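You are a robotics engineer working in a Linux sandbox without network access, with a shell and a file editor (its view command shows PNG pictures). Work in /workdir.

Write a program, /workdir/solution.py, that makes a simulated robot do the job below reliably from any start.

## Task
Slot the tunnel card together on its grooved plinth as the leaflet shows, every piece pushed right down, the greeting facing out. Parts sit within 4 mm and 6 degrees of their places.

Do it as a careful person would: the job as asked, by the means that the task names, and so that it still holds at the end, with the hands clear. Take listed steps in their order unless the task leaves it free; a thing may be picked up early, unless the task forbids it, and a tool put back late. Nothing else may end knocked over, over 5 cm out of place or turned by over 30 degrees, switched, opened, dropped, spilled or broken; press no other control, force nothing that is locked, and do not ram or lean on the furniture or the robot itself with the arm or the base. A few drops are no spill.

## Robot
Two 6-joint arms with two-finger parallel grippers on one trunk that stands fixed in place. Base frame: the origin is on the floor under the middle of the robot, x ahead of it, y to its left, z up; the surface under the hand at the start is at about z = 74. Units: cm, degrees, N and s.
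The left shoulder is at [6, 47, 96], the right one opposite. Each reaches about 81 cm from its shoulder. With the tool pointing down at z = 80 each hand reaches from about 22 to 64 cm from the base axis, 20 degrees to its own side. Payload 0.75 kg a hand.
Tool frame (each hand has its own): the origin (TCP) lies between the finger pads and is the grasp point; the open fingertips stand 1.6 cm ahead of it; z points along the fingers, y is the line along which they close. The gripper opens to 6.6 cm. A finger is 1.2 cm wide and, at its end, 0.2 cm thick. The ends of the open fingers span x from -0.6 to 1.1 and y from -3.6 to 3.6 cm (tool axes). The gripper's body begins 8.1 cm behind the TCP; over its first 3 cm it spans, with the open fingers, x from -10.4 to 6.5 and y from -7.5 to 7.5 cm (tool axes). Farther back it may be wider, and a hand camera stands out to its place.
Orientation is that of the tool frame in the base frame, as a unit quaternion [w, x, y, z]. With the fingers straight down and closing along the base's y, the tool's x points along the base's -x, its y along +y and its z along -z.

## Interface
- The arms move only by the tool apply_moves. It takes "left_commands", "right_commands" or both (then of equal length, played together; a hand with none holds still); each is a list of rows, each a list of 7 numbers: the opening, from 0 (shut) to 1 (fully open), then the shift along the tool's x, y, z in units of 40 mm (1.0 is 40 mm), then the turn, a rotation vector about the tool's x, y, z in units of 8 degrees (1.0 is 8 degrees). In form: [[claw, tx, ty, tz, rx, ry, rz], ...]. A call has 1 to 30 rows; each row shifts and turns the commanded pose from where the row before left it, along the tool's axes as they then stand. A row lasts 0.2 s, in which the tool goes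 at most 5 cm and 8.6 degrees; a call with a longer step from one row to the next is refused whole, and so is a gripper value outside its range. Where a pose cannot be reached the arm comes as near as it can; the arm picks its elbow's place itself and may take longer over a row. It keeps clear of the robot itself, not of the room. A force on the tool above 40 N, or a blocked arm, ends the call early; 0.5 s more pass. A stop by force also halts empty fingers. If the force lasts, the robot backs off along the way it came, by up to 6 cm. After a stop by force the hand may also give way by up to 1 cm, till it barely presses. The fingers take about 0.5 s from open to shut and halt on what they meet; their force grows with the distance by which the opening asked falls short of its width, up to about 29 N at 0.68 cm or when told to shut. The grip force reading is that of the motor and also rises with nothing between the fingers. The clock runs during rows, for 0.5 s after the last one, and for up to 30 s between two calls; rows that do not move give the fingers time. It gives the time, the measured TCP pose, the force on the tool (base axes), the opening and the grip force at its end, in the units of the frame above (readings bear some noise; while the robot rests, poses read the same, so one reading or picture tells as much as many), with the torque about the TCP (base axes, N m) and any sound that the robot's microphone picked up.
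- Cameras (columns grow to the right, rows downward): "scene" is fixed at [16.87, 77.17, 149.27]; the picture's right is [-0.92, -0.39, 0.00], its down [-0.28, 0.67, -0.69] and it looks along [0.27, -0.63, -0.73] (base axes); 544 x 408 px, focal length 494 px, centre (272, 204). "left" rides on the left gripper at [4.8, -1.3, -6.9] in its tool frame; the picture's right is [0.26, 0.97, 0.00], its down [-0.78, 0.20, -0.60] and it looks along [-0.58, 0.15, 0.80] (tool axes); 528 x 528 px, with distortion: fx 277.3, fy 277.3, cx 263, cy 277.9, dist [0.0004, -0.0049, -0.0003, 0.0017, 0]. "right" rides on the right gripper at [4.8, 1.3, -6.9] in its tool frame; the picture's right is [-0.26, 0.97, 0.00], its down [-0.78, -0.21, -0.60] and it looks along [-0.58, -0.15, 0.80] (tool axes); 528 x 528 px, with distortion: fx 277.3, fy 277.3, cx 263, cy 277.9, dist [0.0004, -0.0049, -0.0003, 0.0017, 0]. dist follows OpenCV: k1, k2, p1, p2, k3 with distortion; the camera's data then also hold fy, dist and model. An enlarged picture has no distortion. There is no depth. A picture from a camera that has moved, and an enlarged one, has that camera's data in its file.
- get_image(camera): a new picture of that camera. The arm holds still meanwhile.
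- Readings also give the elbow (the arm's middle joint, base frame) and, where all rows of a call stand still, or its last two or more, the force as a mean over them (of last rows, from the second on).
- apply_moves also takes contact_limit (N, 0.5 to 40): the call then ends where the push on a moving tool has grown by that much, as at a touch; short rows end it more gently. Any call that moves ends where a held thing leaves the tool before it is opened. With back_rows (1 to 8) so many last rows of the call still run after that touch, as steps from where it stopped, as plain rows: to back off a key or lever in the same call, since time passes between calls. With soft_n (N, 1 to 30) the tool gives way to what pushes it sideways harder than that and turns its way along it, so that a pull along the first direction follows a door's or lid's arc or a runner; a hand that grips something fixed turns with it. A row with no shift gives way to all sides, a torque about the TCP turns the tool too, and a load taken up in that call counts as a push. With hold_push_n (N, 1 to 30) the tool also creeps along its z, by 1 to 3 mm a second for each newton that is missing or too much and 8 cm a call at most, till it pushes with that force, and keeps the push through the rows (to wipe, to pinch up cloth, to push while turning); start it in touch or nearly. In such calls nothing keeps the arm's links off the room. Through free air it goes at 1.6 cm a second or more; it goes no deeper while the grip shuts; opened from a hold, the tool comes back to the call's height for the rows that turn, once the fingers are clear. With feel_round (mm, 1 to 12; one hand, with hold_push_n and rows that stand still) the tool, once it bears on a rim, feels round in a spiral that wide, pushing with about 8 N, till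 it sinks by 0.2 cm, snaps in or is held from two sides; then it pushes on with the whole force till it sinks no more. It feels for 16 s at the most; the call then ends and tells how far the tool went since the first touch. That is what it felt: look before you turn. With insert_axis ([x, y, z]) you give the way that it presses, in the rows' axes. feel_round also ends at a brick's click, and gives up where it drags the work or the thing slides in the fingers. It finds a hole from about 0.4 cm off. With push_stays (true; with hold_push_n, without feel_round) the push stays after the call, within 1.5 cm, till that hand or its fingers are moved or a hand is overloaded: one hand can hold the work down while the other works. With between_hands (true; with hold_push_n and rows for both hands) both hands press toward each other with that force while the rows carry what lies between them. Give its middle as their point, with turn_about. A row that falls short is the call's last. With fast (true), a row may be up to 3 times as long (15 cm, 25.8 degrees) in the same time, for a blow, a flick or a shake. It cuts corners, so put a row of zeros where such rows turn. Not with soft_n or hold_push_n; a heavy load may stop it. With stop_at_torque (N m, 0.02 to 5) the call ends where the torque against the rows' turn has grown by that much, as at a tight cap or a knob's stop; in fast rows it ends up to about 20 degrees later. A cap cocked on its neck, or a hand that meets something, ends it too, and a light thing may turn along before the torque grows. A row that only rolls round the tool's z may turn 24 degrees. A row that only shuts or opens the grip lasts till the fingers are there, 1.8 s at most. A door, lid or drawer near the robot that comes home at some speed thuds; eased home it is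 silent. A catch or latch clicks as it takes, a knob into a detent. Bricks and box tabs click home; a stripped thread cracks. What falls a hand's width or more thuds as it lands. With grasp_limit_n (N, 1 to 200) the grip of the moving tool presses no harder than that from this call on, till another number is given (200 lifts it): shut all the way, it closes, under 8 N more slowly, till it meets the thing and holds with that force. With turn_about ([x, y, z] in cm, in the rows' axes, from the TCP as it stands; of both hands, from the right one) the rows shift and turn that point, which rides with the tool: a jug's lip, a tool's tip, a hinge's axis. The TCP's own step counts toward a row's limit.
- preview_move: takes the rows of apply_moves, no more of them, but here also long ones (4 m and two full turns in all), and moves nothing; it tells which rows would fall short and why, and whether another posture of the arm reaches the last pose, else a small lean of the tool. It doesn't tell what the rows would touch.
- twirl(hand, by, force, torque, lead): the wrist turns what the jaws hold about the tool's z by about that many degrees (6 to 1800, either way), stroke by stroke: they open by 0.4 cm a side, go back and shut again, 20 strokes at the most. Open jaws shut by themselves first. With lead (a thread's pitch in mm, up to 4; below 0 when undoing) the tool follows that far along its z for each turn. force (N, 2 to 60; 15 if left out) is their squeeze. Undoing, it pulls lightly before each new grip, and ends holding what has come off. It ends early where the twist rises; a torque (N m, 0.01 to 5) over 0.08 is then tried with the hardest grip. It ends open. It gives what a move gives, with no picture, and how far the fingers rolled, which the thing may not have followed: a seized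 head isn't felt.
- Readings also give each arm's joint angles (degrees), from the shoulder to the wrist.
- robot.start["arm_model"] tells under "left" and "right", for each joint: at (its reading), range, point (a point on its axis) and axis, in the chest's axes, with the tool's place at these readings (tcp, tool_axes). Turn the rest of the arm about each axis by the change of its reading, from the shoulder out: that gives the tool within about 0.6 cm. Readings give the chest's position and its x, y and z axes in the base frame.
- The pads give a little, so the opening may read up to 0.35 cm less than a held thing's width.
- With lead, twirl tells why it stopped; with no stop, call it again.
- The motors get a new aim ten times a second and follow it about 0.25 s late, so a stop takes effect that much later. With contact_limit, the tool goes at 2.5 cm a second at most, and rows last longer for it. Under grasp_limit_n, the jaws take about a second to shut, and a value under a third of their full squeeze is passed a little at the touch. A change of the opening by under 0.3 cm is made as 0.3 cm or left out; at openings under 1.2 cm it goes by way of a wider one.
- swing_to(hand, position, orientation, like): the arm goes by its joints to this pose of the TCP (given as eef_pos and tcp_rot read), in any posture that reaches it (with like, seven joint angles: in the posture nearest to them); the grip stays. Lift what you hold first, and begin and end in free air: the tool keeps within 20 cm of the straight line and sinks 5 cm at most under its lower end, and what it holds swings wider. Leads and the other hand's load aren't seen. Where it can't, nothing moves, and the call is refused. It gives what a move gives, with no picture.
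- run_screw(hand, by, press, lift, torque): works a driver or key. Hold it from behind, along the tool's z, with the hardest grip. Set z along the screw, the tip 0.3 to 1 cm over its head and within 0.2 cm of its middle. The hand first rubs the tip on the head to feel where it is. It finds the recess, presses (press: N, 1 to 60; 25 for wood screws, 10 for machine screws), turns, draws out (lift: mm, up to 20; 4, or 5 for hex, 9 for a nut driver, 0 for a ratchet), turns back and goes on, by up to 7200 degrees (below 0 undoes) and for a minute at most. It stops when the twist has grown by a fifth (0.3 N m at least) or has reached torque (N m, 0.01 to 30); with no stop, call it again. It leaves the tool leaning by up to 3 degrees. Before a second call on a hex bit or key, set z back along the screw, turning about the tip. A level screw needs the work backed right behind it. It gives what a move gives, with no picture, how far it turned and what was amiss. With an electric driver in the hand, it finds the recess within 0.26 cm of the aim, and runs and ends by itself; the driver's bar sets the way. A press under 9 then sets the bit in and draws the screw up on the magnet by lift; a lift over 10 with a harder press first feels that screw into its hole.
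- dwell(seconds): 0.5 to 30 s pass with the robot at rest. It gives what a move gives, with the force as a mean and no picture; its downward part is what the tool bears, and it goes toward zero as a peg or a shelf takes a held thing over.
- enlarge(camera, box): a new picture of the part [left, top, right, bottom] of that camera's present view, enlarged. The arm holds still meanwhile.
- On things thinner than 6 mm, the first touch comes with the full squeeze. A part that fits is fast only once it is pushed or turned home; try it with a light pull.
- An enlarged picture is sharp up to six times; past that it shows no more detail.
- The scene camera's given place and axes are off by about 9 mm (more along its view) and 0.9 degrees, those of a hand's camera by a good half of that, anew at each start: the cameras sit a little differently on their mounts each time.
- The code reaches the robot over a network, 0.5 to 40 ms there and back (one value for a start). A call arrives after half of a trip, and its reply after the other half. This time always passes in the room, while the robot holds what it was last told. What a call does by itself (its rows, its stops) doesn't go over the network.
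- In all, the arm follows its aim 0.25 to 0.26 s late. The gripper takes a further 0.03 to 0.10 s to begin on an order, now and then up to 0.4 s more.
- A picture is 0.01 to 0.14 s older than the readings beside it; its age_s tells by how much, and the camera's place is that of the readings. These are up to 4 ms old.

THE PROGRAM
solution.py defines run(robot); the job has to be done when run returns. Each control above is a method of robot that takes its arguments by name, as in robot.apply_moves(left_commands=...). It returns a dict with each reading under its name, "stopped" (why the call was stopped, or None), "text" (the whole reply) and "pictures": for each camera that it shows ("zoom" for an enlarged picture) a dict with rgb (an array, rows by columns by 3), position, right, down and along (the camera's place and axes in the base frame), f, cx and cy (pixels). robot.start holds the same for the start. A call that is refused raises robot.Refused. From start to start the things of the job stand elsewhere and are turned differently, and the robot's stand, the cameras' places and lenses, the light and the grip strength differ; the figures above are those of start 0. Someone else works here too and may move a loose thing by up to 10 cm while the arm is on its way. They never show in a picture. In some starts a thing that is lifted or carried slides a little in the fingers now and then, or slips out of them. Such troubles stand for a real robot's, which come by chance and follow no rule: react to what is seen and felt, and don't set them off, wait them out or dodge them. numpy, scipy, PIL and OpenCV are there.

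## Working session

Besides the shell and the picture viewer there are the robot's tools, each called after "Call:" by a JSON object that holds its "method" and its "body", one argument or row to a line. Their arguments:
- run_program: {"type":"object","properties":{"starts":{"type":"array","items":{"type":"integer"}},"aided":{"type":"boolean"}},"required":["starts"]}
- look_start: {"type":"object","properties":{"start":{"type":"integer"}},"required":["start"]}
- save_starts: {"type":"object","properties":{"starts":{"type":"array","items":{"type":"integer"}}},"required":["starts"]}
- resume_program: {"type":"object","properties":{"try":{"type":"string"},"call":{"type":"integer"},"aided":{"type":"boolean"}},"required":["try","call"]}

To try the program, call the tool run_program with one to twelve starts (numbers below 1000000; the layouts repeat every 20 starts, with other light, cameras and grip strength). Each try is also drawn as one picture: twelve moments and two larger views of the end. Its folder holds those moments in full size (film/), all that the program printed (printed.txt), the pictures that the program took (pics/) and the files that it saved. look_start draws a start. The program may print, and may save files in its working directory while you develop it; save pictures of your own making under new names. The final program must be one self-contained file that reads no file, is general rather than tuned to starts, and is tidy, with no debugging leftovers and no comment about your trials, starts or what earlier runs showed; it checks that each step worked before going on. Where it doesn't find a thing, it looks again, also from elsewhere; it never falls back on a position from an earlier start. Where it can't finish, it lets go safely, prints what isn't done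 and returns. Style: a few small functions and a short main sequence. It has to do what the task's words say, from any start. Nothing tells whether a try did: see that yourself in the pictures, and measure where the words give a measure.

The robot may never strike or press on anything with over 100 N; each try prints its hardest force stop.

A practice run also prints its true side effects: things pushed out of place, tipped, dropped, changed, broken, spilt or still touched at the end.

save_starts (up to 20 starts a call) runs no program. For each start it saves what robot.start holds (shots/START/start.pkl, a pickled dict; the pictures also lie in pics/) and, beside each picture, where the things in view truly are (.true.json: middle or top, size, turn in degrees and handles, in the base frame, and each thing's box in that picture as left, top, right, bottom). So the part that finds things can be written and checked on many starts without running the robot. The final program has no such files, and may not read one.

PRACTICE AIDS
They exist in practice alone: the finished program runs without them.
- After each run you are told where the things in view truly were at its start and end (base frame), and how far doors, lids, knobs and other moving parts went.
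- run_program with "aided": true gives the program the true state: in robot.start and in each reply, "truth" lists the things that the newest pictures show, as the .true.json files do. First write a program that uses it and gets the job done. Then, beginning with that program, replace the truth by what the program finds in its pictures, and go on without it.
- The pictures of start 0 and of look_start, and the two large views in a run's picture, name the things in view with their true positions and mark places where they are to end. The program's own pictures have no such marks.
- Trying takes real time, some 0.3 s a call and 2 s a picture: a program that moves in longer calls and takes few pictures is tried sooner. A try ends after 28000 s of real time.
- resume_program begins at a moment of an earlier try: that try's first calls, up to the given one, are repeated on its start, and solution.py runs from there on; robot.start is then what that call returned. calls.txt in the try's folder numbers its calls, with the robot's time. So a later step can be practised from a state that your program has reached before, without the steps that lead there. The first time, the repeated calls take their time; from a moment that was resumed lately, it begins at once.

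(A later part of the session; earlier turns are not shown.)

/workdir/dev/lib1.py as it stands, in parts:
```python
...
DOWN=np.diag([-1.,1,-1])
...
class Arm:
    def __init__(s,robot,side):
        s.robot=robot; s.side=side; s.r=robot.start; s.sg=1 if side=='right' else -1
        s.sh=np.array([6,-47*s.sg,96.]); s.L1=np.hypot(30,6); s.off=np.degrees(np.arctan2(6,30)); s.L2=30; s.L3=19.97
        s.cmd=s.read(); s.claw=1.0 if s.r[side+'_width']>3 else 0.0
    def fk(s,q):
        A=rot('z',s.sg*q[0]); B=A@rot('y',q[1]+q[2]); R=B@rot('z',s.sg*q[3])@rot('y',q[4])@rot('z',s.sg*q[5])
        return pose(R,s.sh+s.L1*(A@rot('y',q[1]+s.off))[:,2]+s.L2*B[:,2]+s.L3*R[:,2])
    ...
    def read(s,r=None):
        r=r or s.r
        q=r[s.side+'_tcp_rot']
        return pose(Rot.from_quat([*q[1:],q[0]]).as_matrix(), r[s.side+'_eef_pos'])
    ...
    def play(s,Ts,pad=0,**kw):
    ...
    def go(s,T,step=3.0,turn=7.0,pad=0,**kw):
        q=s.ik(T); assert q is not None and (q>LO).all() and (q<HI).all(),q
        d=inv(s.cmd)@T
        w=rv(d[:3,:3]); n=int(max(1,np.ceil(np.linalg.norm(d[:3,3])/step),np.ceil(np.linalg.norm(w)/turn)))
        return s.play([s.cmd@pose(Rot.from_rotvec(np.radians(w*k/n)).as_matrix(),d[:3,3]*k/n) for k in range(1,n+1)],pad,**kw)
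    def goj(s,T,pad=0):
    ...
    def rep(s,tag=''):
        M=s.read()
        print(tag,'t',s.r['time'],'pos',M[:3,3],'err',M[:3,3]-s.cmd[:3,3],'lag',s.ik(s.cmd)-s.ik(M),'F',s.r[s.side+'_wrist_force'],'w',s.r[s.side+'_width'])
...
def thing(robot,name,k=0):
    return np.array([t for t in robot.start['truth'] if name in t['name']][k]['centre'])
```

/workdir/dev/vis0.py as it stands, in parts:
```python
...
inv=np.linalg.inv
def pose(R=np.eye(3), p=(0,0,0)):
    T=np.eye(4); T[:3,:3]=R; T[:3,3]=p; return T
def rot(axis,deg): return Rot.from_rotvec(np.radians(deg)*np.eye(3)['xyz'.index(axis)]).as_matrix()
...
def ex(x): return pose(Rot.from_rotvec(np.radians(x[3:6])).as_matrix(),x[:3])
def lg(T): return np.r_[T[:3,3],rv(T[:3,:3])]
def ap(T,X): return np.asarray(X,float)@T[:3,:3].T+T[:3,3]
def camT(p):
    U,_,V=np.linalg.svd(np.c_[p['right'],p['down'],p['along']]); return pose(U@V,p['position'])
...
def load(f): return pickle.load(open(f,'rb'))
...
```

```bash
cd /workdir/dev; cat > m4.py <<'E'
from vis0 import *
import sys
def chain(q,sg):
    A=rot('z',sg*q[0]); A2=A@rot('y',q[1]); B=A2@rot('y',q[2]); B2=B@rot('z',sg*q[3]); B3=B2@rot('y',q[4]); R=B3@rot('z',sg*q[5])
    s=np.array([6,-47*sg,96.]); e=s+A2@[5.95,0,30]; w=e+30*B[:,2]; t=w+19.98*R[:,2]
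    return pose(R,t),np.array([s,s,e,w,w,w]),np.array([[0,0,sg],A[:,1],A[:,1],sg*B[:,2],B2[:,1],sg*R[:,2]])
def ik(T,sg):
    L1=np.hypot(5.95,30); off=np.degrees(np.arctan2(5.95,30)); L2=30
    w=T[:3,3]-19.98*T[:3,2]-[6,-47*sg,96.]; d=np.linalg.norm(w)
    b=np.arccos((d*d-L1**2-L2**2)/(2*L1*L2)); az=np.degrees(np.arctan2(w[1],w[0]))
    up=np.degrees(np.arctan2(np.hypot(w[0],w[1]),w[2])-np.arctan2(L2*np.sin(b),L1+L2*np.cos(b)))
    W=(rot('z',az)@rot('y',up+np.degrees(b))).T@T[:3,:3]
    a=np.degrees([np.arctan2(W[1,2],W[0,2]),np.arccos(W[2,2]),np.arctan2(W[2,1],-W[2,0])])
    return np.array([sg*az,up-off,np.degrees(b)+off,sg*a[0],a[1],sg*a[2]])
X0={-1:ex([4.763,-1.269,-6.9,-31.16,-23.98,72.4]),1:ex([4.763,1.269,-6.9,-25.69,-33.35,100.77])}
def torque(q,sg):
    T,P,A=chain(q,sg); com=[(P[1]+P[2])/2,(P[2]+P[3])/2,ap(T,[-.5,0,-11])]; m=[.8,.7,1.0]; first=[0,0,1,2,2,2]
    return np.array([sum(m[k]*np.cross(com[k]-P[j],[0,0,-.098])@A[j] for k in range(first[j],3)) for j in range(6)])
def feats(q,sg,mode):
    out=[np.eye(6)]
    if 'g' in mode: out.append(np.diag(torque(q,sg))[:,1:5])
    if 's' in mode: out.append(np.diag(q-[45,20,80,0,80,0])/100)
    if 'h' in mode: out+= [np.diag(np.sin(np.radians(q))),np.diag(np.cos(np.radians(q)))]
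    if 'b' in mode: out.append(np.diag(np.sign(torque(q,sg)))[:,3:6])
    return np.hstack(out)
if __name__=='__main__':
  for st in (0,3,13):
    D=[o for o in load(f'cal{st}.pkl') if o['q']>.75]
    tr=D[0]['tr']; P=pose(rot('z',tr['yaw']),np.add(tr['centre'],(0,0,1.2)))
    for sg in (-1,1):
      S=[o for o in D if ('/cr' in o['f'])==(sg==1)]
      for o in S: o['qq']=ik(camT(o['p'])@inv(X0[sg]),sg)
      raw=np.array([lg(inv(P)@camT(o['p'])@o['T']) for o in S]); print(st,sg,len(S),'raw',raw.mean(0),raw.std(0))
      for mode in sys.argv[1:]:
        F=[feats(o['qq'],sg,mode) for o in S]; n=F[0].shape[1]
        def res(x):
            out=[]
            for o,f in zip(S,F):
                T=o['T'].copy(); T[2,3]*=1+x[12]*.01*('f' in mode)
                out.append(lg(inv(P)@ex(x[6:12]*[1,1,1,1,1,1] if 'B' in mode else np.zeros(6))@chain(o['qq']+f@x[13:],sg)[0]@X0[sg]@ex(x[:6])@T)*[1,1,1,.5,.5,.5])
            return np.r_[np.concatenate(out),x*.01]
        r=least_squares(res,np.zeros(13+n)); x=r.x
        print('   ',mode,'res',r.fun[:6*len(S)].reshape(-1,6).std(0)*[1,1,1,2,2,2],'cam',x[:6].round(2),'f %.2f'%x[12],'\n        B',x[6:12].round(2),x[13:].round(2))
E
python3 m4.py o g gfB gfs
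```

```text
0 -1 34 raw [ 1.007  0.85  -0.023  3.676  0.499  2.935] [1.433 0.776 1.009 0.975 1.576 1.29 ]
    o res [0.211 0.143 0.168 0.266 0.169 0.15 ] cam [-0.44 -0.07  0.05 -0.53 -0.01  1.29] f 0.00 
        B [-0. -0. -0.  0. -0. -0.] [ 1.36 -0.85  1.18 -1.79 -3.36 -1.  ]
    g res [0.188 0.112 0.097 0.193 0.273 0.098] cam [-0.44 -0.13  0.17 -0.51 -0.    1.29] f -0.00 
        B [-0.  0.  0.  0. -0.  0.] [ 1.34 -1.89  1.12 -1.73 -3.27 -1.    0.13  0.04  0.68  0.1 ]
    gfB res [0.02  0.018 0.028 0.032 0.062 0.028] cam [-0.28 -0.11  0.27 -0.51 -0.2   1.61] f 0.23 
        B [-1.35 -0.37  0.13 -0.06  0.25  0.35] [ 0.71 -0.16 -0.06 -1.88 -2.99 -1.39  0.   -0.03  0.09  0.01]
    gfs res [0.132 0.093 0.107 0.169 0.269 0.147] cam [-0.44 -0.19  0.98 -0.54 -0.01  1.26] f -1.87 
        B [-0. -0.  0. -0. -0.  0.] [ 1.4  -1.22  1.98 -1.75 -3.05 -0.98 -0.01 -0.16  0.84  0.34  0.71  0.53 -0.48  0.21 -0.09  0.07]
0 1 32 raw [ 0.779 -0.254  0.362 -0.227 -1.239 -0.738] [0.415 0.636 0.228 0.415 0.418 0.813]
    o res [0.033 0.039 0.046 0.078 0.087 0.045] cam [-0.1   0.05 -0.13  0.12  0.18 -0.13] f 0.00 
        B [ 0.  0.  0. -0. -0.  0.] [-0.05  0.54 -0.91 -0.55  1.85 -0.22]
    g res [0.034 0.036 0.034 0.067 0.1   0.045] cam [-0.11  0.07 -0.17  0.12  0.2  -0.12] f -0.00 
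        B [-0. -0. -0. -0. -0. -0.] [-0.05  0.79 -1.4  -0.56  1.91 -0.22 -0.02  0.1  -0.05 -0.16]
    gfB res [0.018 0.019 0.018 0.026 0.034 0.02 ] cam [-0.04  0.1  -0.14  0.18  0.12  0.04] f -0.07 
        B [ 0.37 -0.16 -0.11  0.05 -0.08  0.34] [ 0.06  0.38 -0.68 -0.55  1.88 -0.05 -0.   -0.01 -0.02 -0.  ]
    gfs res [0.033 0.037 0.034 0.067 0.098 0.049] cam [-0.11  0.07 -0.19  0.12  0.2  -0.12] f 0.05 
        B [ 0. -0. -0.  0. -0. -0.] [-0.05  1.   -1.52 -0.56  1.91 -0.22 -0.05  0.12  0.04 -0.13 -0.04  0.31  0.04  0.1   0.05  0.  ]
3 -1 30 raw [-0.275  1.33  -0.387  3.006 -0.162 -2.085] [1.532 0.754 0.899 0.817 1.681 0.939]
    o res [0.101 0.099 0.139 0.107 0.081 0.04 ] cam [-0.47  0.04  0.21 -0.67  0.45  0.33] f 0.00 
        B [-0.  0.  0. -0. -0.  0.] [-1.06 -0.64  0.91  3.32 -1.56  0.04]
    g res [0.082 0.092 0.095 0.158 0.13  0.061] cam [-0.44  0.06  0.2  -0.63  0.41  0.33] f -0.00 
        B [ 0.  0.  0. -0. -0. -0.] [-1.1  -1.23  1.15  3.36 -1.6   0.01  0.09 -0.03  0.02  0.1 ]
    gfB res [0.021 0.023 0.026 0.04  0.062 0.033] cam [-0.46 -0.07  0.28 -0.69  0.47  0.28] f 0.20 
        B [ 0.52  0.21  0.05 -0.06 -0.41  0.3 ] [-0.71  0.24  0.32  3.4  -1.51  0.09  0.   -0.05 -0.    0.05]
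    gfs res [0.062 0.053 0.094 0.142 0.112 0.139] cam [-0.45  0.    0.51 -0.63  0.41  0.3 ] f -0.74 
        B [ 0. -0. -0. -0. -0. -0.] [-1.01 -0.36  1.48  3.31 -1.49  0.04 -0.06 -0.09 -0.21  0.04  0.5   0.93 -0.55 -0.29 -0.61  0.02]
3 1 32 raw [-0.272  0.106  0.024  0.374  1.84  -1.002] [0.369 0.271 0.328 0.447 0.337 0.384]
    o res [0.048 0.074 0.075 0.089 0.126 0.074] cam [-0.18 -0.03 -0.35 -0.31 -0.13 -0.66] f -0.00 
        B [ 0.  0.  0.  0. -0. -0.] [ 0.37  0.01  0.33 -1.1  -0.86 -0.47]
    g res [0.055 0.065 0.075 0.081 0.106 0.089] cam [-0.17 -0.02 -0.39 -0.3  -0.12 -0.63] f -0.00 
        B [-0. -0. -0.  0.  0.  0.] [ 0.41 -0.04  0.23 -1.2  -0.97 -0.45  0.01  0.03 -0.31  0.27]
    gfB res [0.031 0.039 0.028 0.065 0.064 0.049] cam [-0.19 -0.02 -0.49 -0.36 -0.1  -0.59] f 0.16 
        B [ 0.59  0.03 -0.03 -0.04 -0.63  0.4 ] [-0.09  0.36  0.61 -0.92 -0.86 -0.43  0.   -0.07 -0.03  0.07]
    gfs res [0.062 0.056 0.075 0.079 0.105 0.089] cam [-0.17 -0.   -0.47 -0.28 -0.13 -0.62] f 0.13 
        B [0. 0. 0. 0. 0. 0.] [ 0.44 -0.32  0.08 -1.21 -0.96 -0.44  0.06  0.05 -0.67  0.31 -0.14 -0.36  0.1  -0.43  0.09 -0.03]
13 -1 31 raw [ 0.223  0.609  0.269  0.588 -0.232 -1.777] [0.583 0.617 0.465 0.586 1.001 0.446]
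    o res [0.034 0.032 0.058 0.082 0.099 0.059] cam [ 0.12 -0.51 -0.21 -0.14  0.99 -0.8 ] f 0.00 
        B [-0. -0. -0.  0.  0. -0.] [ 0.35  0.08  0.09 -1.17 -0.16  1.22]
    g res [0.035 0.029 0.057 0.065 0.099 0.049] cam [ 0.12 -0.5  -0.23 -0.13  0.99 -0.8 ] f 0.00 
        B [ 0. -0. -0. -0.  0. -0.] [ 0.35  0.18  0.14 -1.18 -0.18  1.22 -0.01 -0.02 -0.16  0.02]
    gfB res [0.02  0.018 0.026 0.057 0.081 0.032] cam [ 0.18 -0.51 -0.24 -0.11  0.9  -0.8 ] f 0.14 
        B [ 0.18 -0.   -0.03  0.1  -0.3  -0.15] [-0.01  0.4   0.04 -1.07 -0.21  1.16 -0.02  0.02 -0.02 -0.03]
    gfs res [0.035 0.03  0.057 0.07  0.102 0.05 ] cam [ 0.12 -0.5  -0.37 -0.13  0.99 -0.8 ] f 0.46 
        B [-0.  0.  0. -0.  0. -0.] [ 0.36 -0.45  0.23 -1.18 -0.12  1.23  0.08 -0.05 -0.07  0.13  0.04 -0.59  0.23  0.07  0.23 -0.01]
13 1 35 raw [-0.326 -0.187  0.244 -0.682 -0.841 -2.734] [0.622 0.411 0.223 0.798 0.643 0.462]
    o res [0.021 0.028 0.031 0.077 0.06  0.026] cam [ 0.01 -0.02  0.29 -0.53  0.46 -1.48] f -0.00 
        B [-0.  0.  0.  0. -0.  0.] [-0.05  0.14 -0.25 -0.14  0.86 -1.46]
    g res [0.028 0.028 0.027 0.074 0.065 0.028] cam [ 0.   -0.02  0.27 -0.53  0.46 -1.49] f 0.00 
        B [ 0. -0.  0. -0.  0.  0.] [-0.06  0.29 -0.11 -0.12  0.9  -1.47 -0.01 -0.05  0.03 -0.1 ]
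    gfB res [0.011 0.014 0.019 0.031 0.032 0.014] cam [ 0.04 -0.04  0.34 -0.52  0.4  -1.39] f -0.03 
        B [-0.03 -0.33  0.03 -0.04  0.14  0.1 ] [ 0.16  0.1  -0.08 -0.14  0.87 -1.35 -0.01 -0.05 -0.04 -0.01]
    gfs res [0.028 0.029 0.028 0.075 0.064 0.03 ] cam [-0.   -0.01  0.32 -0.53  0.46 -1.49] f -0.15 
        B [-0.  0.  0.  0.  0. -0.] [-0.06  0.41 -0.1  -0.12  0.88 -1.47 -0.03 -0.05  0.02 -0.15 -0.01  0.03 -0.11 -0.01 -0.08  0.01]
```

```bash
cd /workdir; sed -i 's/s.L1=np.hypot(30,6); s.off=np.degrees(np.arctan2(6,30)); s.L2=30; s.L3=19.97/s.L1=np.hypot(30,5.95); s.off=np.degrees(np.arctan2(5.95,30)); s.L2=30; s.L3=19.98/' dev/lib1.py
cat > dev/e5.py <<'E'
def run(robot):
    L=Arm(robot,'left'); R=Arm(robot,'right')
    rng=np.random.default_rng(1)
    T=pose(rot('z',-90)@rot('y',-45)@DOWN,(42,14,90)); L.goj(T); q0=L.ik(T); print(q0)
    tip=np.array([*(T[:3,:3].T@[0,-1,-9.5]),1])
    def trial(name,f,n=10):
        E=[];X=[]
        for i in range(n):
            d=rng.normal(0,.25,6); L.play([L.fk(q0+rng.normal(0,.8,6))])
            f(q0+d); E.append(q0+d-L.ik(L.read())); X.append((L.read()@tip-L.fk(q0+d)@tip)[:3])
        print(name,'lag',np.mean(E,0),'sd',np.std(E,0),'tip sd',np.std(X,0))
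    band=np.array([.3,1.3,.5,.5,.65,.5])
    trial('plain',lambda q:L.play([L.fk(q)]))
    sg=np.array([1,1,1,1,1,1])
    for n in (1,3,6):
        trial('ramp%d'%n,lambda q:L.play([L.fk(q-3*band*sg)]*2+[L.fk(q-3*band*sg*(1-k/n)) for k in range(1,n+1)]))
    trial('ease',lambda q:L.play([L.fk(q-3*band*sg)]*2+[L.fk(q-3*band*sg*(1-k/8)**2) for k in range(1,9)]))
    for a0,n,hold in ((2,10,1),(2,20,1),(3,20,1),(1.5,14,2),(1.2,28,1)):
        trial('dither %s %s %s'%(a0,n,hold),lambda q:L.play([L.fk(q+a0*band*(1-k/n)*(-1)**k) for k in range(n+1) for _ in range(hold)]))
    # pushes
    L.claw=0
    P=thing(robot,'plinth')
    for k in range(2):
        P=thing(robot,'plinth') if k==0 else np.array(t['centre'])
        L.goj(pose(DOWN,(P[0]-10,P[1]+6,88)),pad=2); L.go(pose(DOWN,(P[0]-10,P[1]+6,78.3)),step=1.5); L.rep()
        if k==1: break
        for j in range(1,6):
            r=L.go(pose(DOWN,(P[0]-10+2*j,P[1]+6,78.3)),step=.7); t=[t for t in r['truth'] if 'plinth' in t['name']][0]; L.rep(str(t['centre'])+str(t['yaw']))
        L.go(pose(DOWN,(P[0]-1,P[1]+7,90)))
        break
    L.goj(pose(DOWN,(30,30,100)))
E
cat dev/lib1.py dev/e5.py > solution.py
```

```text
(no output)
```

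Call:
{"method": "run_program", "body": {
  "starts": [3],
  "aided": true
}}

```text
start 3: the program crashed; ended at 25 s after 29 calls; force stops 0; side effects: none; picture: runs/008_start3/film.png
truly, at the start (base frame, cm): grooved plinth middle [33.7, 16.6, 76.3], turned -5.0 degrees; yellow back panel middle [48.0, 50.3, 80.7], turned -90.0 degrees; purple frame middle [38.2, -13.3, 80.7], turned -90.0 degrees; green frame middle [28.7, 50.3, 80.7], turned -90.0 degrees; pink frame middle [47.7, -13.3, 80.7], turned -90.0 degrees; white frame middle [38.2, 50.3, 80.7], turned -90.0 degrees; slotted strip middle [43.0, 35.3, 76.8], turned -90.0 degrees; slotted strip middle [33.5, 35.3, 76.8], turned -90.0 degrees; orange card butterfly middle [29.0, -10.5, 78.1], turned -90.0 degrees; blue card butterfly middle [29.0, 1.5, 78.1], turned -90.0 degrees; greeting plaque middle [41.0, 1.7, 76.9], turned -90.0 degrees; grey project board middle [38.0, 18.5, 75.1], turned -90.0 degrees; tunnel card leaflet middle [64.0, 17.3, 87.3], turned -91.0 degrees
truly, at the end (base frame, cm): grooved plinth middle [33.7, 16.6, 76.3], turned -5.0 degrees; yellow back panel middle [48.0, 50.3, 80.7], turned -90.0 degrees; purple frame middle [38.2, -13.3, 80.7], turned -90.0 degrees; green frame middle [28.7, 50.3, 80.7], turned -90.0 degrees; pink frame middle [47.7, -13.3, 80.7], turned -90.0 degrees; white frame middle [38.2, 50.3, 80.7], turned -90.0 degrees; slotted strip middle [43.0, 35.3, 76.8], turned -90.0 degrees; slotted strip middle [33.5, 35.3, 76.8], turned -90.0 degrees; orange card butterfly middle [29.0, -10.5, 78.1], turned -90.0 degrees; blue card butterfly middle [29.0, 1.5, 78.1], turned -90.0 degrees; greeting plaque middle [41.0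, 1.7, 76.9], turned -90.0 degrees; grey project board middle [38.0, 18.5, 75.1], turned -90.0 degrees; tunnel card leaflet middle [64.0, 17.3, 87.3], turned -91.0 degrees
[  27.665   21.232  104.879   58.902   47.002 -101.956]
plain lag [-0.066  0.029 -0.178  0.04  -0.13   0.115] sd [0.174 0.243 0.356 0.219 0.318 0.208] tip sd [0.225 0.179 0.22 ]
Traceback (most recent call last):
  File "solution.py", line 96, in run
    trial('ramp%d'%n,lambda q:L.play([L.fk(q-3*band*sg)]*2+[L.fk(q-3*band*sg*(1-k/n)) for k in range(1,n+1)]))
    ~~~~~^^^^^^^^^^^^^^^^^^^^^^^^^^^^^^^^^^^^^^^^^^^^^^^^^^^^^^^^^^^^^^^^^^^^^^^^^^^^^^^^^^^^^^^^^^^^^^^^^^^^^
  File "solution.py", line 90, in trial
    f(q0+d); E.append(q0+d-L.ik(L.read())); X.append((L.read()@tip-L.fk(q0+d)@tip)[:3])
    ~^^^^^^
  File "solution.py", line 96, in <lambda>
    trial('ramp%d'%n,lambda q:L.play([L.fk(q-3*band*sg)]*2+[L.fk(q-3*band*sg*(1-k/n)) for k in range(1,n+1)]))
                              ~~~~~~^^^^^^^^^^^^^^^^^^^^^^^^^^^^^^^^^^^^^^^^^^^^^^^^^^^^^^^^^^^^^^^^^^^^^^^^^
  File "solution.py", line 43, in play
    s.r=s.robot.apply_moves(**{s.side+'_commands':rows[i:i+30]},**kw)
        ~~~~~~~~~~~~~~~~~~~^^^^^^^^^^^^^^^^^^^^^^^^^^^^^^^^^^^^^^^^^^
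Refused: row 1 steps farther than a row can; nothing moved
```

```bash
cat /workdir/runs/008_start3/printed.txt | head -12
```

```text
[  27.665   21.232  104.879   58.902   47.002 -101.956]
plain lag [-0.066  0.029 -0.178  0.04  -0.13   0.115] sd [0.174 0.243 0.356 0.219 0.318 0.208] tip sd [0.225 0.179 0.22 ]
Traceback (most recent call last):
  File "solution.py", line 96, in run
    trial('ramp%d'%n,lambda q:L.play([L.fk(q-3*band*sg)]*2+[L.fk(q-3*band*sg*(1-k/n)) for k in range(1,n+1)]))
    ~~~~~^^^^^^^^^^^^^^^^^^^^^^^^^^^^^^^^^^^^^^^^^^^^^^^^^^^^^^^^^^^^^^^^^^^^^^^^^^^^^^^^^^^^^^^^^^^^^^^^^^^^^
  File "solution.py", line 90, in trial
    f(q0+d); E.append(q0+d-L.ik(L.read())); X.append((L.read()@tip-L.fk(q0+d)@tip)[:3])
```

```bash
cd /workdir; python3 - <<'E'
s=open('dev/e5.py').read()
s=s.replace("[L.fk(q-3*band*sg)]*2+","[L.fk(q-band*sg),L.fk(q-2*band*sg),L.fk(q-2*band*sg)]+").replace("q-3*band*sg*","q-2*band*sg*")
s=s.replace("((2,10,1),(2,20,1),(3,20,1),(1.5,14,2),(1.2,28,1))","((1.2,10,1),(1.2,28,1),(1.2,14,2),(.8,20,1))").replace("q+a0*band*(1-k/n)","q+a0*band*[1,1,-1,1,-1,1]*(1-k/n)").replace("rng.normal(0,.8,6)","rng.normal(0,.5,6)")
open('dev/e5.py','w').write(s)
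E
cat dev/lib1.py dev/e5.py > solution.py
```

```text
(no output)
```

Call:
{"method": "run_program", "body": {
  "starts": [3],
  "aided": true
}}

```text
start 3: the program ran to its end; ended at 379 s after 190 calls; force stops 0; side effects: none; picture: runs/009_start3/film.png
truly, at the start (base frame, cm): grooved plinth middle [33.7, 16.6, 76.3], turned -5.0 degrees; yellow back panel middle [48.0, 50.3, 80.7], turned -90.0 degrees; purple frame middle [38.2, -13.3, 80.7], turned -90.0 degrees; green frame middle [28.7, 50.3, 80.7], turned -90.0 degrees; pink frame middle [47.7, -13.3, 80.7], turned -90.0 degrees; white frame middle [38.2, 50.3, 80.7], turned -90.0 degrees; slotted strip middle [43.0, 35.3, 76.8], turned -90.0 degrees; slotted strip middle [33.5, 35.3, 76.8], turned -90.0 degrees; orange card butterfly middle [29.0, -10.5, 78.1], turned -90.0 degrees; blue card butterfly middle [29.0, 1.5, 78.1], turned -90.0 degrees; greeting plaque middle [41.0, 1.7, 76.9], turned -90.0 degrees; grey project board middle [38.0, 18.5, 75.1], turned -90.0 degrees; tunnel card leaflet middle [64.0, 17.3, 87.3], turned -91.0 degrees
truly, at the end (base frame, cm): grooved plinth middle [39.7, 14.8, 76.3], turned -21.0 degrees; yellow back panel middle [48.0, 50.3, 80.7], turned -90.0 degrees; purple frame middle [38.2, -13.3, 80.7], turned -90.0 degrees; green frame middle [28.7, 50.3, 80.7], turned -90.0 degrees; pink frame middle [47.7, -13.3, 80.7], turned -90.0 degrees; white frame middle [38.2, 50.3, 80.7], turned -90.0 degrees; slotted strip middle [43.0, 35.3, 76.8], turned -90.0 degrees; slotted strip middle [33.5, 35.3, 76.8], turned -90.0 degrees; orange card butterfly middle [29.0, -10.5, 78.1], turned -90.0 degrees; blue card butterfly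 middle [29.0, 1.5, 78.1], turned -90.0 degrees; greeting plaque middle [41.0, 1.7, 76.9], turned -90.0 degrees; grey project board middle [38.0, 18.5, 75.1], turned -90.0 degrees; tunnel card leaflet middle [64.0, 17.3, 87.3], turned -91.0 degrees
[  27.665   21.232  104.879   58.902   47.002 -101.956]
plain lag [-0.076  0.201 -0.139 -0.073  0.033  0.107] sd [0.123 0.232 0.173 0.271 0.229 0.213] tip sd [0.19  0.117 0.209]
ramp1 lag [0.023 0.793 0.121 0.135 0.454 0.349] sd [0.104 0.158 0.219 0.219 0.179 0.289] tip sd [0.07  0.084 0.037]
ramp3 lag [-0.011  0.855  0.08   0.158  0.411  0.117] sd [0.066 0.133 0.191 0.186 0.201 0.225] tip sd [0.039 0.042 0.061]
ramp6 lag [0.001 0.641 0.207 0.225 0.337 0.088] sd [0.05  0.097 0.127 0.152 0.145 0.15 ] tip sd [0.095 0.048 0.074]
ease lag [-0.124  0.429  0.343  0.073  0.328  0.117] sd [0.094 0.149 0.179 0.196 0.121 0.204] tip sd [0.079 0.077 0.088]
dither 1.2 10 1 lag [-0.216 -0.748  0.236  0.041  0.03   0.099] sd [0.082 0.265 0.179 0.199 0.117 0.278] tip sd [0.118 0.072 0.258]
dither 1.2 28 1 lag [-0.171 -0.734  0.234  0.078  0.04   0.007] sd [0.087 0.181 0.079 0.139 0.139 0.153] tip sd [0.065 0.045 0.132]
dither 1.2 14 2 lag [-0.111 -0.705  0.253  0.12  -0.032  0.055] sd [0.072 0.121 0.099 0.177 0.116 0.295] tip sd [0.084 0.072 0.115]
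dither 0.8 20 1 lag [-0.242 -0.642  0.431  0.116  0.023 -0.08 ] sd [0.067 0.19  0.106 0.141 0.113 0.184] tip sd [0.062 0.064 0.158]
 t 370.5 pos [24.1  21.97 78.89] err [ 0.4  -0.63  0.59] lag [-0.214  0.447  1.196  0.352 -0.937 -0.618] F [1.5, -1.8, 4.0] w 0.0
[33.7, 16.6, 76.3]-5.0 t 371.6 pos [25.89 22.37 78.6 ] err [ 0.19 -0.23  0.3 ] lag [-0.083  0.391  0.282  0.248 -0.118 -0.172] F [-5.0, 6.3, 2.3] w 0.0
[35.0, 16.0, 76.3]-10.0 t 372.8 pos [27.81 22.32 78.63] err [ 0.11 -0.28  0.33] lag [-0.245  0.373  0.377  0.179 -0.35  -0.275] F [-8.7, 6.8, 5.9] w 0.0
[36.3, 15.3, 76.3]-15.0 t 373.9 pos [29.7  22.27 78.62] err [-0.   -0.33  0.32] lag [-0.437  0.39   0.273  0.147 -0.261 -0.439] F [-8.8, 6.2, 6.7] w 0.0
[38.0, 15.2, 76.3]-18.0 t 375.1 pos [31.73 22.43 78.69] err [ 0.03 -0.17  0.39] lag [-0.252  0.565  0.121  0.245 -0.359 -0.327] F [-8.5, 6.2, 4.0] w 0.0
[39.7, 14.8, 76.3]-21.0 t 376.2 pos [33.77 22.36 78.69] err [ 0.07 -0.24  0.39] lag [-0.242  0.413  0.361  0.101 -0.526 -0.204] F [-8.4, 5.4, 2.4] w 0.0
```

```bash
mkdir -p /workdir/src; cd /workdir/src; cat > a_base.py <<'E'
"""Slots the tunnel card together on its plinth, in the leaflet's order.

Units are cm and degrees; poses are 4 x 4 matrices.
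"""
from dataclasses import dataclass

import cv2
import numpy as np
from numpy.linalg import inv, norm
from scipy.optimize import least_squares, linear_sum_assignment
from scipy.spatial import ConvexHull
from scipy.spatial.transform import Rotation


class Trouble(Exception):
    """A step that could not be done."""


# ---------------------------------------------------------------- poses

def pose(axes, place=(0, 0, 0)):
    out = np.eye(4)
    out[:3, :3], out[:3, 3] = axes, place
    return out


def shift(x=0.0, y=0.0, z=0.0):
    return pose(np.eye(3), (x, y, z))


def turn(axis, degrees):
    i, j = {"x": (1, 2), "y": (2, 0), "z": (0, 1)}[axis]
    c, s = np.cos(np.radians(degrees)), np.sin(np.radians(degrees))
    out = np.eye(4)
    out[i, i], out[i, j], out[j, i], out[j, j] = c, -s, s, c
    return out


def twist(v):
    """The pose of a shift v[:3] and a rotation vector v[3:]."""
    return pose(Rotation.from_rotvec(v[3:6], degrees=True).as_matrix(), v[:3])


def untwist(T):
    return np.r_[T[:3, 3], Rotation.from_matrix(T[:3, :3]).as_rotvec(degrees=True)]


def apply(T, points):
    return np.asarray(points, float) @ T[:3, :3].T + T[:3, 3]


def heading(T):
    return np.degrees(np.arctan2(T[1, 0], T[0, 0]))


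def level(T, height):
    """T laid flat at a height."""
    return shift(T[0, 3], T[1, 3], height) @ turn("z", heading(T))


def wrap(degrees):
    return (degrees + 180) % 360 - 180


def between(start, end, step, swing=7.0):
    """Poses along the straight way from start to end, without the start."""
    way = untwist(inv(start) @ end)
    count = max(1, int(np.ceil(max(norm(way[:3]) / step, norm(way[3:]) / swing))))
    return [start @ twist(way * k / count) for k in range(1, count + 1)]


def solid(corners):
    """The planes that bound a convex body."""
    return ConvexHull(corners).equations


def block(low, high):
    return np.array([(x, y, z) for x in (low[0], high[0]) for y in (low[1], high[1])
                     for z in (low[2], high[2])], float)

E
cat > b_arm.py <<'E'

# ---------------------------------------------------------------- the arms

ELBOW, FOREARM, HAND = np.array([5.95, 0, 30.0]), 30.0, 19.98
JOINT_LOW = np.array([-170, -99, 25, -150, 12, -168])
JOINT_HIGH = np.array([170, 67, 172, 150, 121, 168])
CAMERA_TWIST = {"left": (4.763, -1.269, -6.9, -31.16, -23.98, 72.4),
                "right": (4.763, 1.269, -6.9, -25.69, -33.35, 100.77)}
FULL_OPENING = 6.6
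FINGER = np.array([(x, y, z) for z, xs, ys in ((1.65, (-0.65, 0.7), (-0.05, 0.2)),
                                               (-3.7, (-2.3, 2.2), (0.2, 2.7)),
                                               (-5.7, (-3.1, 3.2), (0.3, 3.0))) for x in xs for y in ys])
DOWN = turn("y", 180)


class Arm:
    """One arm. Its poses are true ones: the readings put right by self.errors, which holds
    the twist of its stand, the offsets of its six joints and the twist of its camera."""

    def __init__(self, robot, side):
        self.robot, self.side, self.sign = robot, side, 1 if side == "right" else -1
        model = robot.start["arm_model"][side]
        self.shoulder = np.add(model["point"][1], np.round(robot.start["chest position"], 1))
        self.mount = twist(np.array(CAMERA_TWIST[side]))
        self.errors = np.zeros(18)
        self.take(robot.start)
        self.aim = self.joints
        self.opening = self.width

    def forward(self, q):
        upper = turn("z", self.sign * q[0]) @ turn("y", q[1])
        wrist = turn("z", self.sign * q[3]) @ turn("y", q[4]) @ turn("z", self.sign * q[5])
        return (shift(*self.shoulder) @ upper @ shift(*ELBOW) @ turn("y", q[2]) @ shift(z=FOREARM)
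                @ wrist @ shift(z=HAND))

    def inverse(self, T):
        w = apply(T, (0, 0, -HAND)) - self.shoulder
        upper, crank = norm(ELBOW), np.degrees(np.arctan2(ELBOW[0], ELBOW[2]))
        bend = np.arccos(np.clip((w @ w - upper ** 2 - FOREARM ** 2) / (2 * upper * FOREARM), -1, 1))
        swing = np.degrees(np.arctan2(w[1], w[0]))
        lean = np.degrees(np.arctan2(norm(w[:2]), w[2])
                          - np.arctan2(FOREARM * np.sin(bend), upper + FOREARM * np.cos(bend)))
        W = (turn("z", swing) @ turn("y", lean + np.degrees(bend))).T @ T
        roll, pitch, spin = np.degrees([np.arctan2(W[1, 2], W[0, 2]), np.arccos(np.clip(W[2, 2], -1, 1)),
                                        np.arctan2(W[2, 1], -W[2, 0])])
        return np.array([self.sign * swing, lean - crank, np.degrees(bend) + crank,
                         self.sign * roll, pitch, self.sign * spin])

    def tool_at(self, q, errors=None):
        errors = self.errors if errors is None else errors
        return twist(errors[:6]) @ self.forward(q + errors[6:12])

    def camera_at(self, q, errors=None):
        errors = self.errors if errors is None else errors
        return self.tool_at(q, errors) @ self.mount @ twist(errors[12:])

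    def joints_for(self, T):
        return self.inverse(inv(twist(self.errors[:6])) @ T) - self.errors[6:12]

    def reaches(self, T, margin=0.0):
        q = self.joints_for(T)
        return bool(np.all(q > JOINT_LOW + margin) and np.all(q < JOINT_HIGH - margin))

    @property
    def tool(self):
        return self.tool_at(self.joints)

    def fingers(self):
        half = self.width / 2
        return [solid(apply(self.tool, (FINGER + (0, half, 0)) * (1, side, 1))) for side in (1, -1)]

    def take(self, reply):
        """Keeps a reply's readings."""
        w, x, y, z = reply[self.side + "_tcp_rot"]
        self.joints = self.inverse(pose(Rotation.from_quat((x, y, z, w)).as_matrix(), reply[self.side + "_eef_pos"]))
        self.width = reply[self.side + "_width"]
        self.force = np.array(reply[self.side + "_wrist_force"])
        self.reply = reply

    def play(self, aims, **options):
        """Runs through joint aims, one a row. Tells whether it got through without a stop."""
        rows, last = [], self.forward(self.aim)
        for aim in aims:
            for T in between(last, self.forward(aim), 4.8, 8.4):
                way, last = untwist(inv(last) @ T), T
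                rows.append([min(1.0, self.opening / FULL_OPENING), *(way[:3] / 4).tolist(), *(way[3:] / 8).tolist()])
        for first in range(0, len(rows), 30):
            reply = self.robot.apply_moves(**{self.side + "_commands": rows[first:first + 30]}, **options)
            self.take(reply)
            if reply["stopped"]:
                self.aim = self.joints
                return False
        self.aim = aims[-1]
        return True

    def move(self, *poses, step=3.0, rest=0):
        """Goes through poses on straight lines, by step cm a row."""
        aims, last = [], self.tool_at(self.aim)
        for goal in poses:
            if not self.reaches(goal):
                raise Trouble(f"the {self.side} arm does not reach {goal[:3, 3].round(1)}")
            aims += [self.joints_for(T) for T in between(last, goal, step)]
            last = goal
        return self.play(aims + aims[-1:] * rest)

    def grip(self, opening):
        self.opening = opening
        self.play([self.aim] * 2)

    def look(self, points, margin=1.0):
        """An enlarged picture that holds these points, as far as the camera sees them."""
        lens = self.robot.start["pictures"][self.side]
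        size = lens["rgb"].shape[0]
        seen = apply(inv(self.camera_at(self.joints)), points)
        depth = np.maximum(seen[:, 2:], 2.0)
        pixels = np.clip(lens["f"] * seen[:, :2] / depth + (lens["cx"], lens["cy"]), 0, size)
        half = np.clip(np.ptp(pixels, axis=0).max() / 2 + margin * lens["f"] / np.median(depth), size / 12, size / 2)
        middle = np.clip((pixels.min(0) + pixels.max(0)) / 2, half, size - half)
        box = [int(v) for v in np.r_[middle - half, middle + half]]
        picture = self.robot.enlarge(camera=self.side, box=box)["pictures"]["zoom"]
        read = pose(Rotation.from_matrix(np.c_[picture["right"], picture["down"], picture["along"]]).as_matrix(),
                    picture["position"])
        self.joints = self.inverse(read @ inv(self.mount))
        return View(picture, self.camera_at(self.joints), self.joints, self.fingers())

E
cat > c_vision.py <<'E'

# ---------------------------------------------------------------- fitting shapes to pictures

class View:
    """A picture without distortion, its camera's pose and the bodies that block its sight."""

    def __init__(self, picture, camera, joints=None, blockers=()):
        self.rgb = picture["rgb"].astype(np.float32)
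        self.f, self.centre = picture["f"], np.array([picture["cx"], picture["cy"]]) - 0.5
        self.camera, self.joints, self.blockers = camera, joints, list(blockers)

    def pixels(self, points):
        seen = apply(inv(self.camera), points)
        return self.f * seen[..., :2] / np.maximum(seen[..., 2:], 1e-3) + self.centre

    def colours(self, pixels):
        """The colours at an array of pixels; nan outside the picture."""
        pixels = np.clip(pixels, -9, 9999).astype(np.float32)
        return cv2.remap(self.rgb, pixels[..., 0], pixels[..., 1], cv2.INTER_LINEAR, borderValue=(np.nan,) * 3)

    def sees(self, points, blockers=()):
        pixels, eye = self.pixels(points), self.camera[:3, 3]
        free = np.all((pixels > 4) & (pixels < np.array(self.rgb.shape[1::-1]) - 5), axis=1)
        for planes in [*self.blockers, *blockers]:
            slope = (points - eye) @ planes[:, :3].T + 1e-12
            cut = -(planes[:, :3] @ eye + planes[:, 3]) / slope
            enter, leave = np.where(slope < 0, cut, 0).max(1), np.where(slope > 0, cut, 1).min(1)
            free &= enter >= np.minimum(leave, 1)
        return free

    def plan(self, T, half, scale):
        """The picture laid onto the plane z = 0 of T, scale pixels a cm; half gives its half sizes."""
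        x, y = np.meshgrid(*[(np.arange(2 * h * scale) + 0.5) / scale - h for h in half])
        return self.colours(self.pixels(apply(T, np.dstack([x, y, 0 * x]))))


def edge(start, end, spacing, dark=0.0, weight=1.0):
    """Points along a straight edge: rows of place, direction, dark side and weight.
    dark is 1 where the darker side lies to the left seen from above, 0 where it is not known."""
    start, way = np.array(start, float), np.subtract(end, start)
    count = max(1, round(norm(way) / spacing))
    places = start + (np.arange(count)[:, None] + 0.5) / count * way
    return np.c_[places, np.tile([*(way / norm(way)), dark, weight], (count, 1))]


def scan(view, T, edges, reach, blockers):
    """Reads the contrast across each visible edge point, reach pixels to both sides, in half pixels.
    Gives it with the points' weights and their motion across the edge for a twist of T."""
    edges = edges[view.sees(apply(T, edges[:, :3]), blockers)]
    if not len(edges):
        return np.zeros((0, 4 * reach + 5)), np.zeros(0), np.zeros((0, 6))
    at = view.pixels(apply(T, edges[:, :3]))
    along = view.pixels(apply(T, edges[:, :3] + 0.01 * edges[:, 3:6])) - at
    along /= norm(along, axis=1, keepdims=True) + 1e-12
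    across = along[:, ::-1] * (-1, 1)
    line = at[:, None] + np.arange(-reach - 1.5, reach + 1.6, 0.5)[None, :, None] * across[:, None]
    colours = sum(view.colours(line + k * along[:, None]) for k in (-1, 0, 1)) / 3
    change = (colours[:, 2:] - colours[:, :-2]) / np.sqrt(colours[:, 1:-1].mean(2, keepdims=True) + 20)
    contrast = np.where(edges[:, 6:7] == 0, norm(change, axis=2), change.sum(2) * edges[:, 6:7] / 1.7)
    contrast = cv2.GaussianBlur(np.nan_to_num(contrast).clip(0), (5, 1), 1.0)
    local = inv(view.camera) @ T
    seen = apply(local, edges[:, :3])
    pull = np.c_[across, -(across * seen[:, :2]).sum(1) / seen[:, 2]] * view.f / seen[:, 2:] @ local[:3, :3]
    return contrast, edges[:, 7], np.c_[pull, np.radians(np.cross(edges[:, :3], pull))]


def scan_all(views, shape, T, reach, blockers):
    parts = [scan(v, T, shape.edges(apply(inv(T), v.camera[:3, 3])), reach, blockers) for v in views]
    return [np.concatenate(part) for part in zip(*parts)]


def best_twist(contrast, weight, motion, spread):
    """Searches twists of about this spread for the one that lays most points on edges."""
    rng = np.random.default_rng(0)
    middle, rows = contrast.shape[1] // 2, np.arange(len(contrast))
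    peaks = np.minimum(contrast, 1.5) * (contrast >= cv2.dilate(contrast, np.ones((1, 5))))
    tries = rng.normal(size=(2000, 6)) * spread
    for blur in np.geomspace(max(middle / 10, 2), 1.5, 5):
        merit = peaks
        for gap in range(1, int(2 * blur) + 1):
            merit = np.maximum(merit, cv2.dilate(peaks, np.ones((1, 2 * gap + 1))) * np.exp(-(gap / blur) ** 2 / 2))
        cells = np.clip(np.rint(middle + 2 * tries @ motion.T).astype(int), 0, 2 * middle)
        score = merit[rows, cells] @ weight / weight.sum() - 0.004 * ((tries / spread) ** 2).sum(1)
        best = tries[np.argsort(-score)[:40]]
        stiffness = motion.T @ motion / len(motion) * (6 / blur) ** 2 + np.diag(9 / spread ** 2)
        tries = np.repeat(best, 30, axis=0)
        tries += rng.normal(size=tries.shape) @ np.linalg.cholesky(inv(stiffness)).T
        tries[:len(best)] = best
    return best[0]


@dataclass
class Fit:
    pose: np.ndarray
    share: float          # the share of the visible edge points that lie on edges in the pictures
    support: float        # how many points do
    stiffness: np.ndarray  # the inverse covariance of the pose's twist


def fit(views, shape, guess, spread, blockers=()):
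    """Fits a shape's edges to the views, from a guess that is off by about the twist spread."""
    spread, T = np.array(spread, float), guess
    _, weight, motion = scan_all(views, shape, T, 1, blockers)
    if len(weight) < 8:
        return Fit(guess, 0.0, 0.0, np.diag(spread ** -2))
    reach = int(np.clip(2.5 * np.percentile(norm(motion * spread, axis=1), 80), 4, 70))
    T = T @ twist(best_twist(*scan_all(views, shape, T, reach, blockers), spread))
    for reach, tolerance in ((3, 2.0), (2, 1.0), (2, 0.6)):
        contrast, weight, motion = scan_all(views, shape, T, reach, blockers)
        if len(weight) < 8:
            return Fit(guess, 0.0, 0.0, np.diag(spread ** -2))
        rows, top = np.arange(len(weight)), contrast[:, 1:-1].argmax(1) + 1
        before, peak, after = (contrast[rows, top + k] for k in (-1, 0, 1))
        found = (peak > 0.3) & (peak >= before) & (peak >= after)
        offset = (top - contrast.shape[1] // 2 + (before - after) / (2 * (before - 2 * peak + after) - 1e-9) * found) / 2
        drift, step = untwist(inv(guess) @ T), np.zeros(6)
        for _ in range(4):
            miss = offset - motion @ step
            trust = found * weight / (1 + (miss / tolerance) ** 2) ** 2
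            stiffness = motion.T @ (motion * trust[:, None]) + np.diag(spread ** -2)
            step = np.linalg.solve(stiffness, motion.T @ (trust * offset) - drift / spread ** 2)
        T = T @ twist(step)
    support = weight @ (found & (abs(miss) < 0.8))
    return Fit(T, support / weight.sum(), support, stiffness)

E
cat > d_plinth.py <<'E'

# ---------------------------------------------------------------- the plinth

GROOVE_HALF = 0.123


class Plinth:
    """Origin in the middle of the top, x along the grooves, y to the back."""
    half, height = np.array([8.0, 7.5]), 2.4
    grooves = [(0, 5.8 - 2 * k, 6.57) for k in range(5)] + [(-5.3, -4.2, 0.85), (5.3, -4.2, 0.85), (0, -6.2, 3.655)]
    corners = np.array([(-8, -7.5, 0), (8, -7.5, 0), (8, 7.5, 0), (-8, 7.5, 0)], float)

    def __init__(self, filled=()):
        """filled lists the grooves that hold a piece."""
        parts = []
        for index, (x, y, half) in enumerate(self.grooves):
            if index not in filled:
                c = np.array([(-half, -GROOVE_HALF, 0), (half, -GROOVE_HALF, 0),
                              (half, GROOVE_HALF, 0), (-half, GROOVE_HALF, 0)]) + (x, y, 0)
                parts += [edge(c[k - 1], c[k], 0.7, dark=1, weight=1 if k % 2 else 3) for k in range(4)]
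        for a, b in zip(self.corners, np.roll(self.corners, 1, axis=0)):
            parts.append(edge(a + 0.05 * (b - a), b + 0.05 * (a - b), 0.6))
        self.points = np.vstack(parts)

    def edges(self, eye):
        return self.points


def plinth_patterns(scale):
    """What the plinth's top looks like from above: where it is brown, and where it has dark lines."""
    x, y = np.meshgrid(*[(np.arange(24 * scale) + 0.5) / scale - 12] * 2)
    top = (abs(x) < Plinth.half[0]) & (abs(y) < Plinth.half[1])
    rim = (abs(x) < Plinth.half[0] + 1.5) & (abs(y) < Plinth.half[1] + 1.5) & ~top
    lines = sum((abs(x - a) < half) & (abs(y - b) < 0.2) for a, b, half in Plinth.grooves)
    lines = cv2.GaussianBlur(lines.astype(np.float32), (0, 0), 0.2 * scale)
    return ((top / top.sum() - 0.5 * rim / rim.sum()).astype(np.float32),
            (lines / lines.sum() - top / top.sum()).astype(np.float32))


def detect_plinth(view, near, half, shape, spread, blockers=()):
    """Searches the level of the point near, half cm to each side of it, for the plinth."""
    scale = 6
    colours = np.nan_to_num(view.plan(shift(*near), (half + 12, half + 12), scale), nan=50) + 6
    smooth = cv2.morphologyEx(colours, cv2.MORPH_CLOSE, np.ones((5, 5)))
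    brown = np.clip((np.log(smooth[..., 0] / smooth[..., 2]) - 0.1) / 0.2, 0, 1)
    dark = np.clip(np.log(smooth.sum(2) / colours.sum(2)) / 0.6, 0, 1) * brown
    top, lines = plinth_patterns(scale)
    hits = []
    for angle in range(0, 360, 4):
        spin = cv2.getRotationMatrix2D((12 * scale - 0.5,) * 2, -angle, 1)
        score = (cv2.matchTemplate(brown, cv2.warpAffine(top, spin, top.shape), cv2.TM_CCORR)
                 + 3 * cv2.matchTemplate(dark, cv2.warpAffine(lines, spin, top.shape), cv2.TM_CCORR))
        _, value, _, place = cv2.minMaxLoc(score)
        hits.append((value, angle, place))
    _, angle, place = max(hits)
    guess = shift(*near) @ shift(*(np.array(place) / scale - half)) @ turn("z", angle)
    fits = []
    for quarter, y in ((0, 0), (2, 0), (0, 1.5), (0, -1.5), (2, 1.5), (2, -1.5), (1, 0), (3, 0)):
        T = guess @ turn("z", 90 * quarter) @ shift(y=y)
        fits.append(fit([view], shape, fit([view], shape, T, spread, blockers).pose, np.array(spread) / 2, blockers))
        if fits[-1].share > 0.9:
            break
    return max(fits, key=lambda f: f.share)

E
cat > /workdir/dev/t1.py <<'E'
import sys,glob,pickle,time
src=''.join(open(f).read() for f in sorted(glob.glob('/workdir/src/[a-d]_*.py'))); exec(src)
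np.set_printoptions(precision=2, suppress=True, linewidth=170)
class Rb: pass
for st in (0,3):
    rb=Rb(); rb.start=pickle.load(open(f'/workdir/shots/{st}/start.pkl','rb'))
    arms={'l':Arm(rb,'left'),'r':Arm(rb,'right')}
    old=pickle.load(open(f'/workdir/dev/cal{st}.pkl','rb')); out=[]; t0=time.time()
    for o in old[::2]:
        d=pickle.load(open(o['f'],'rb')); p=d['p']; a=arms[o['f'][-7]]
        C=pose(Rotation.from_matrix(np.c_[p['right'],p['down'],p['along']]).as_matrix(),p['position']); a.joints=a.inverse(C@inv(a.mount))
        v=View(p,a.camera_at(a.joints),a.joints,a.fingers())
        F=detect_plinth(v,(*o['tr']['centre'][:2],77.5),8,Plinth(),(.5,.5,1,3,3,2))
        out.append((F.share,o['q'],norm(untwist(inv(o['T'])@inv(v.camera)@F.pose)[:3])))
    print(time.time()-t0); print(np.array(out).T)
E
python3 /workdir/dev/t1.py
```

```text
29.788726806640625
[[0.71 1.   0.49 0.96 0.95 0.7  1.   1.   1.   1.   1.   0.99 0.99 0.99 0.99 0.99 0.99 0.99 1.   1.   1.   0.99 0.51 1.   0.46 1.   0.99 1.   0.99 0.99 0.99 1.   1.
  0.99 1.   1.  ]
 [0.99 1.   0.97 0.85 0.92 0.92 0.98 0.95 1.   0.92 0.99 0.99 0.98 0.99 0.98 0.98 0.99 0.81 1.   0.98 1.   0.95 0.31 1.   0.24 1.   0.84 1.   0.96 0.98 0.99 0.9  1.
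  0.99 1.   1.  ]
 [1.49 0.03 4.03 0.04 0.04 1.56 0.04 0.04 0.04 0.04 0.03 0.05 0.04 0.04 0.04 0.04 0.05 0.04 0.05 0.04 0.05 0.04 1.58 0.04 2.12 0.05 0.04 0.04 0.04 0.04 0.04 0.04 0.04
  0.04 0.05 0.04]]
31.625590324401855
[[0.97 0.87 0.87 1.   0.98 0.97 1.   0.96 0.97 0.97 0.99 1.   0.99 0.99 0.99 1.   0.98 0.99 0.99 0.95 0.98 0.97 0.92 0.95 0.97 0.91 0.98 0.94 1.   0.97 0.93 0.96 0.89
  0.88 0.87 0.94]
 [0.64 0.99 0.98 0.78 0.94 0.76 0.46 0.9  0.9  0.98 0.99 1.   0.99 0.98 0.99 0.86 0.98 0.47 0.99 0.98 0.91 0.98 0.77 1.   1.   0.98 0.66 0.71 0.99 0.94 0.85 1.   1.
  0.99 1.   0.97]
 [0.04 0.85 0.98 0.04 0.04 0.04 0.74 0.06 0.04 0.04 0.04 0.04 0.04 0.04 0.04 0.04 0.04 3.06 0.05 0.05 0.04 0.04 0.05 0.05 0.04 0.04 0.25 0.03 0.04 0.04 0.03 0.03 0.08
  0.04 0.05 0.05]]
```

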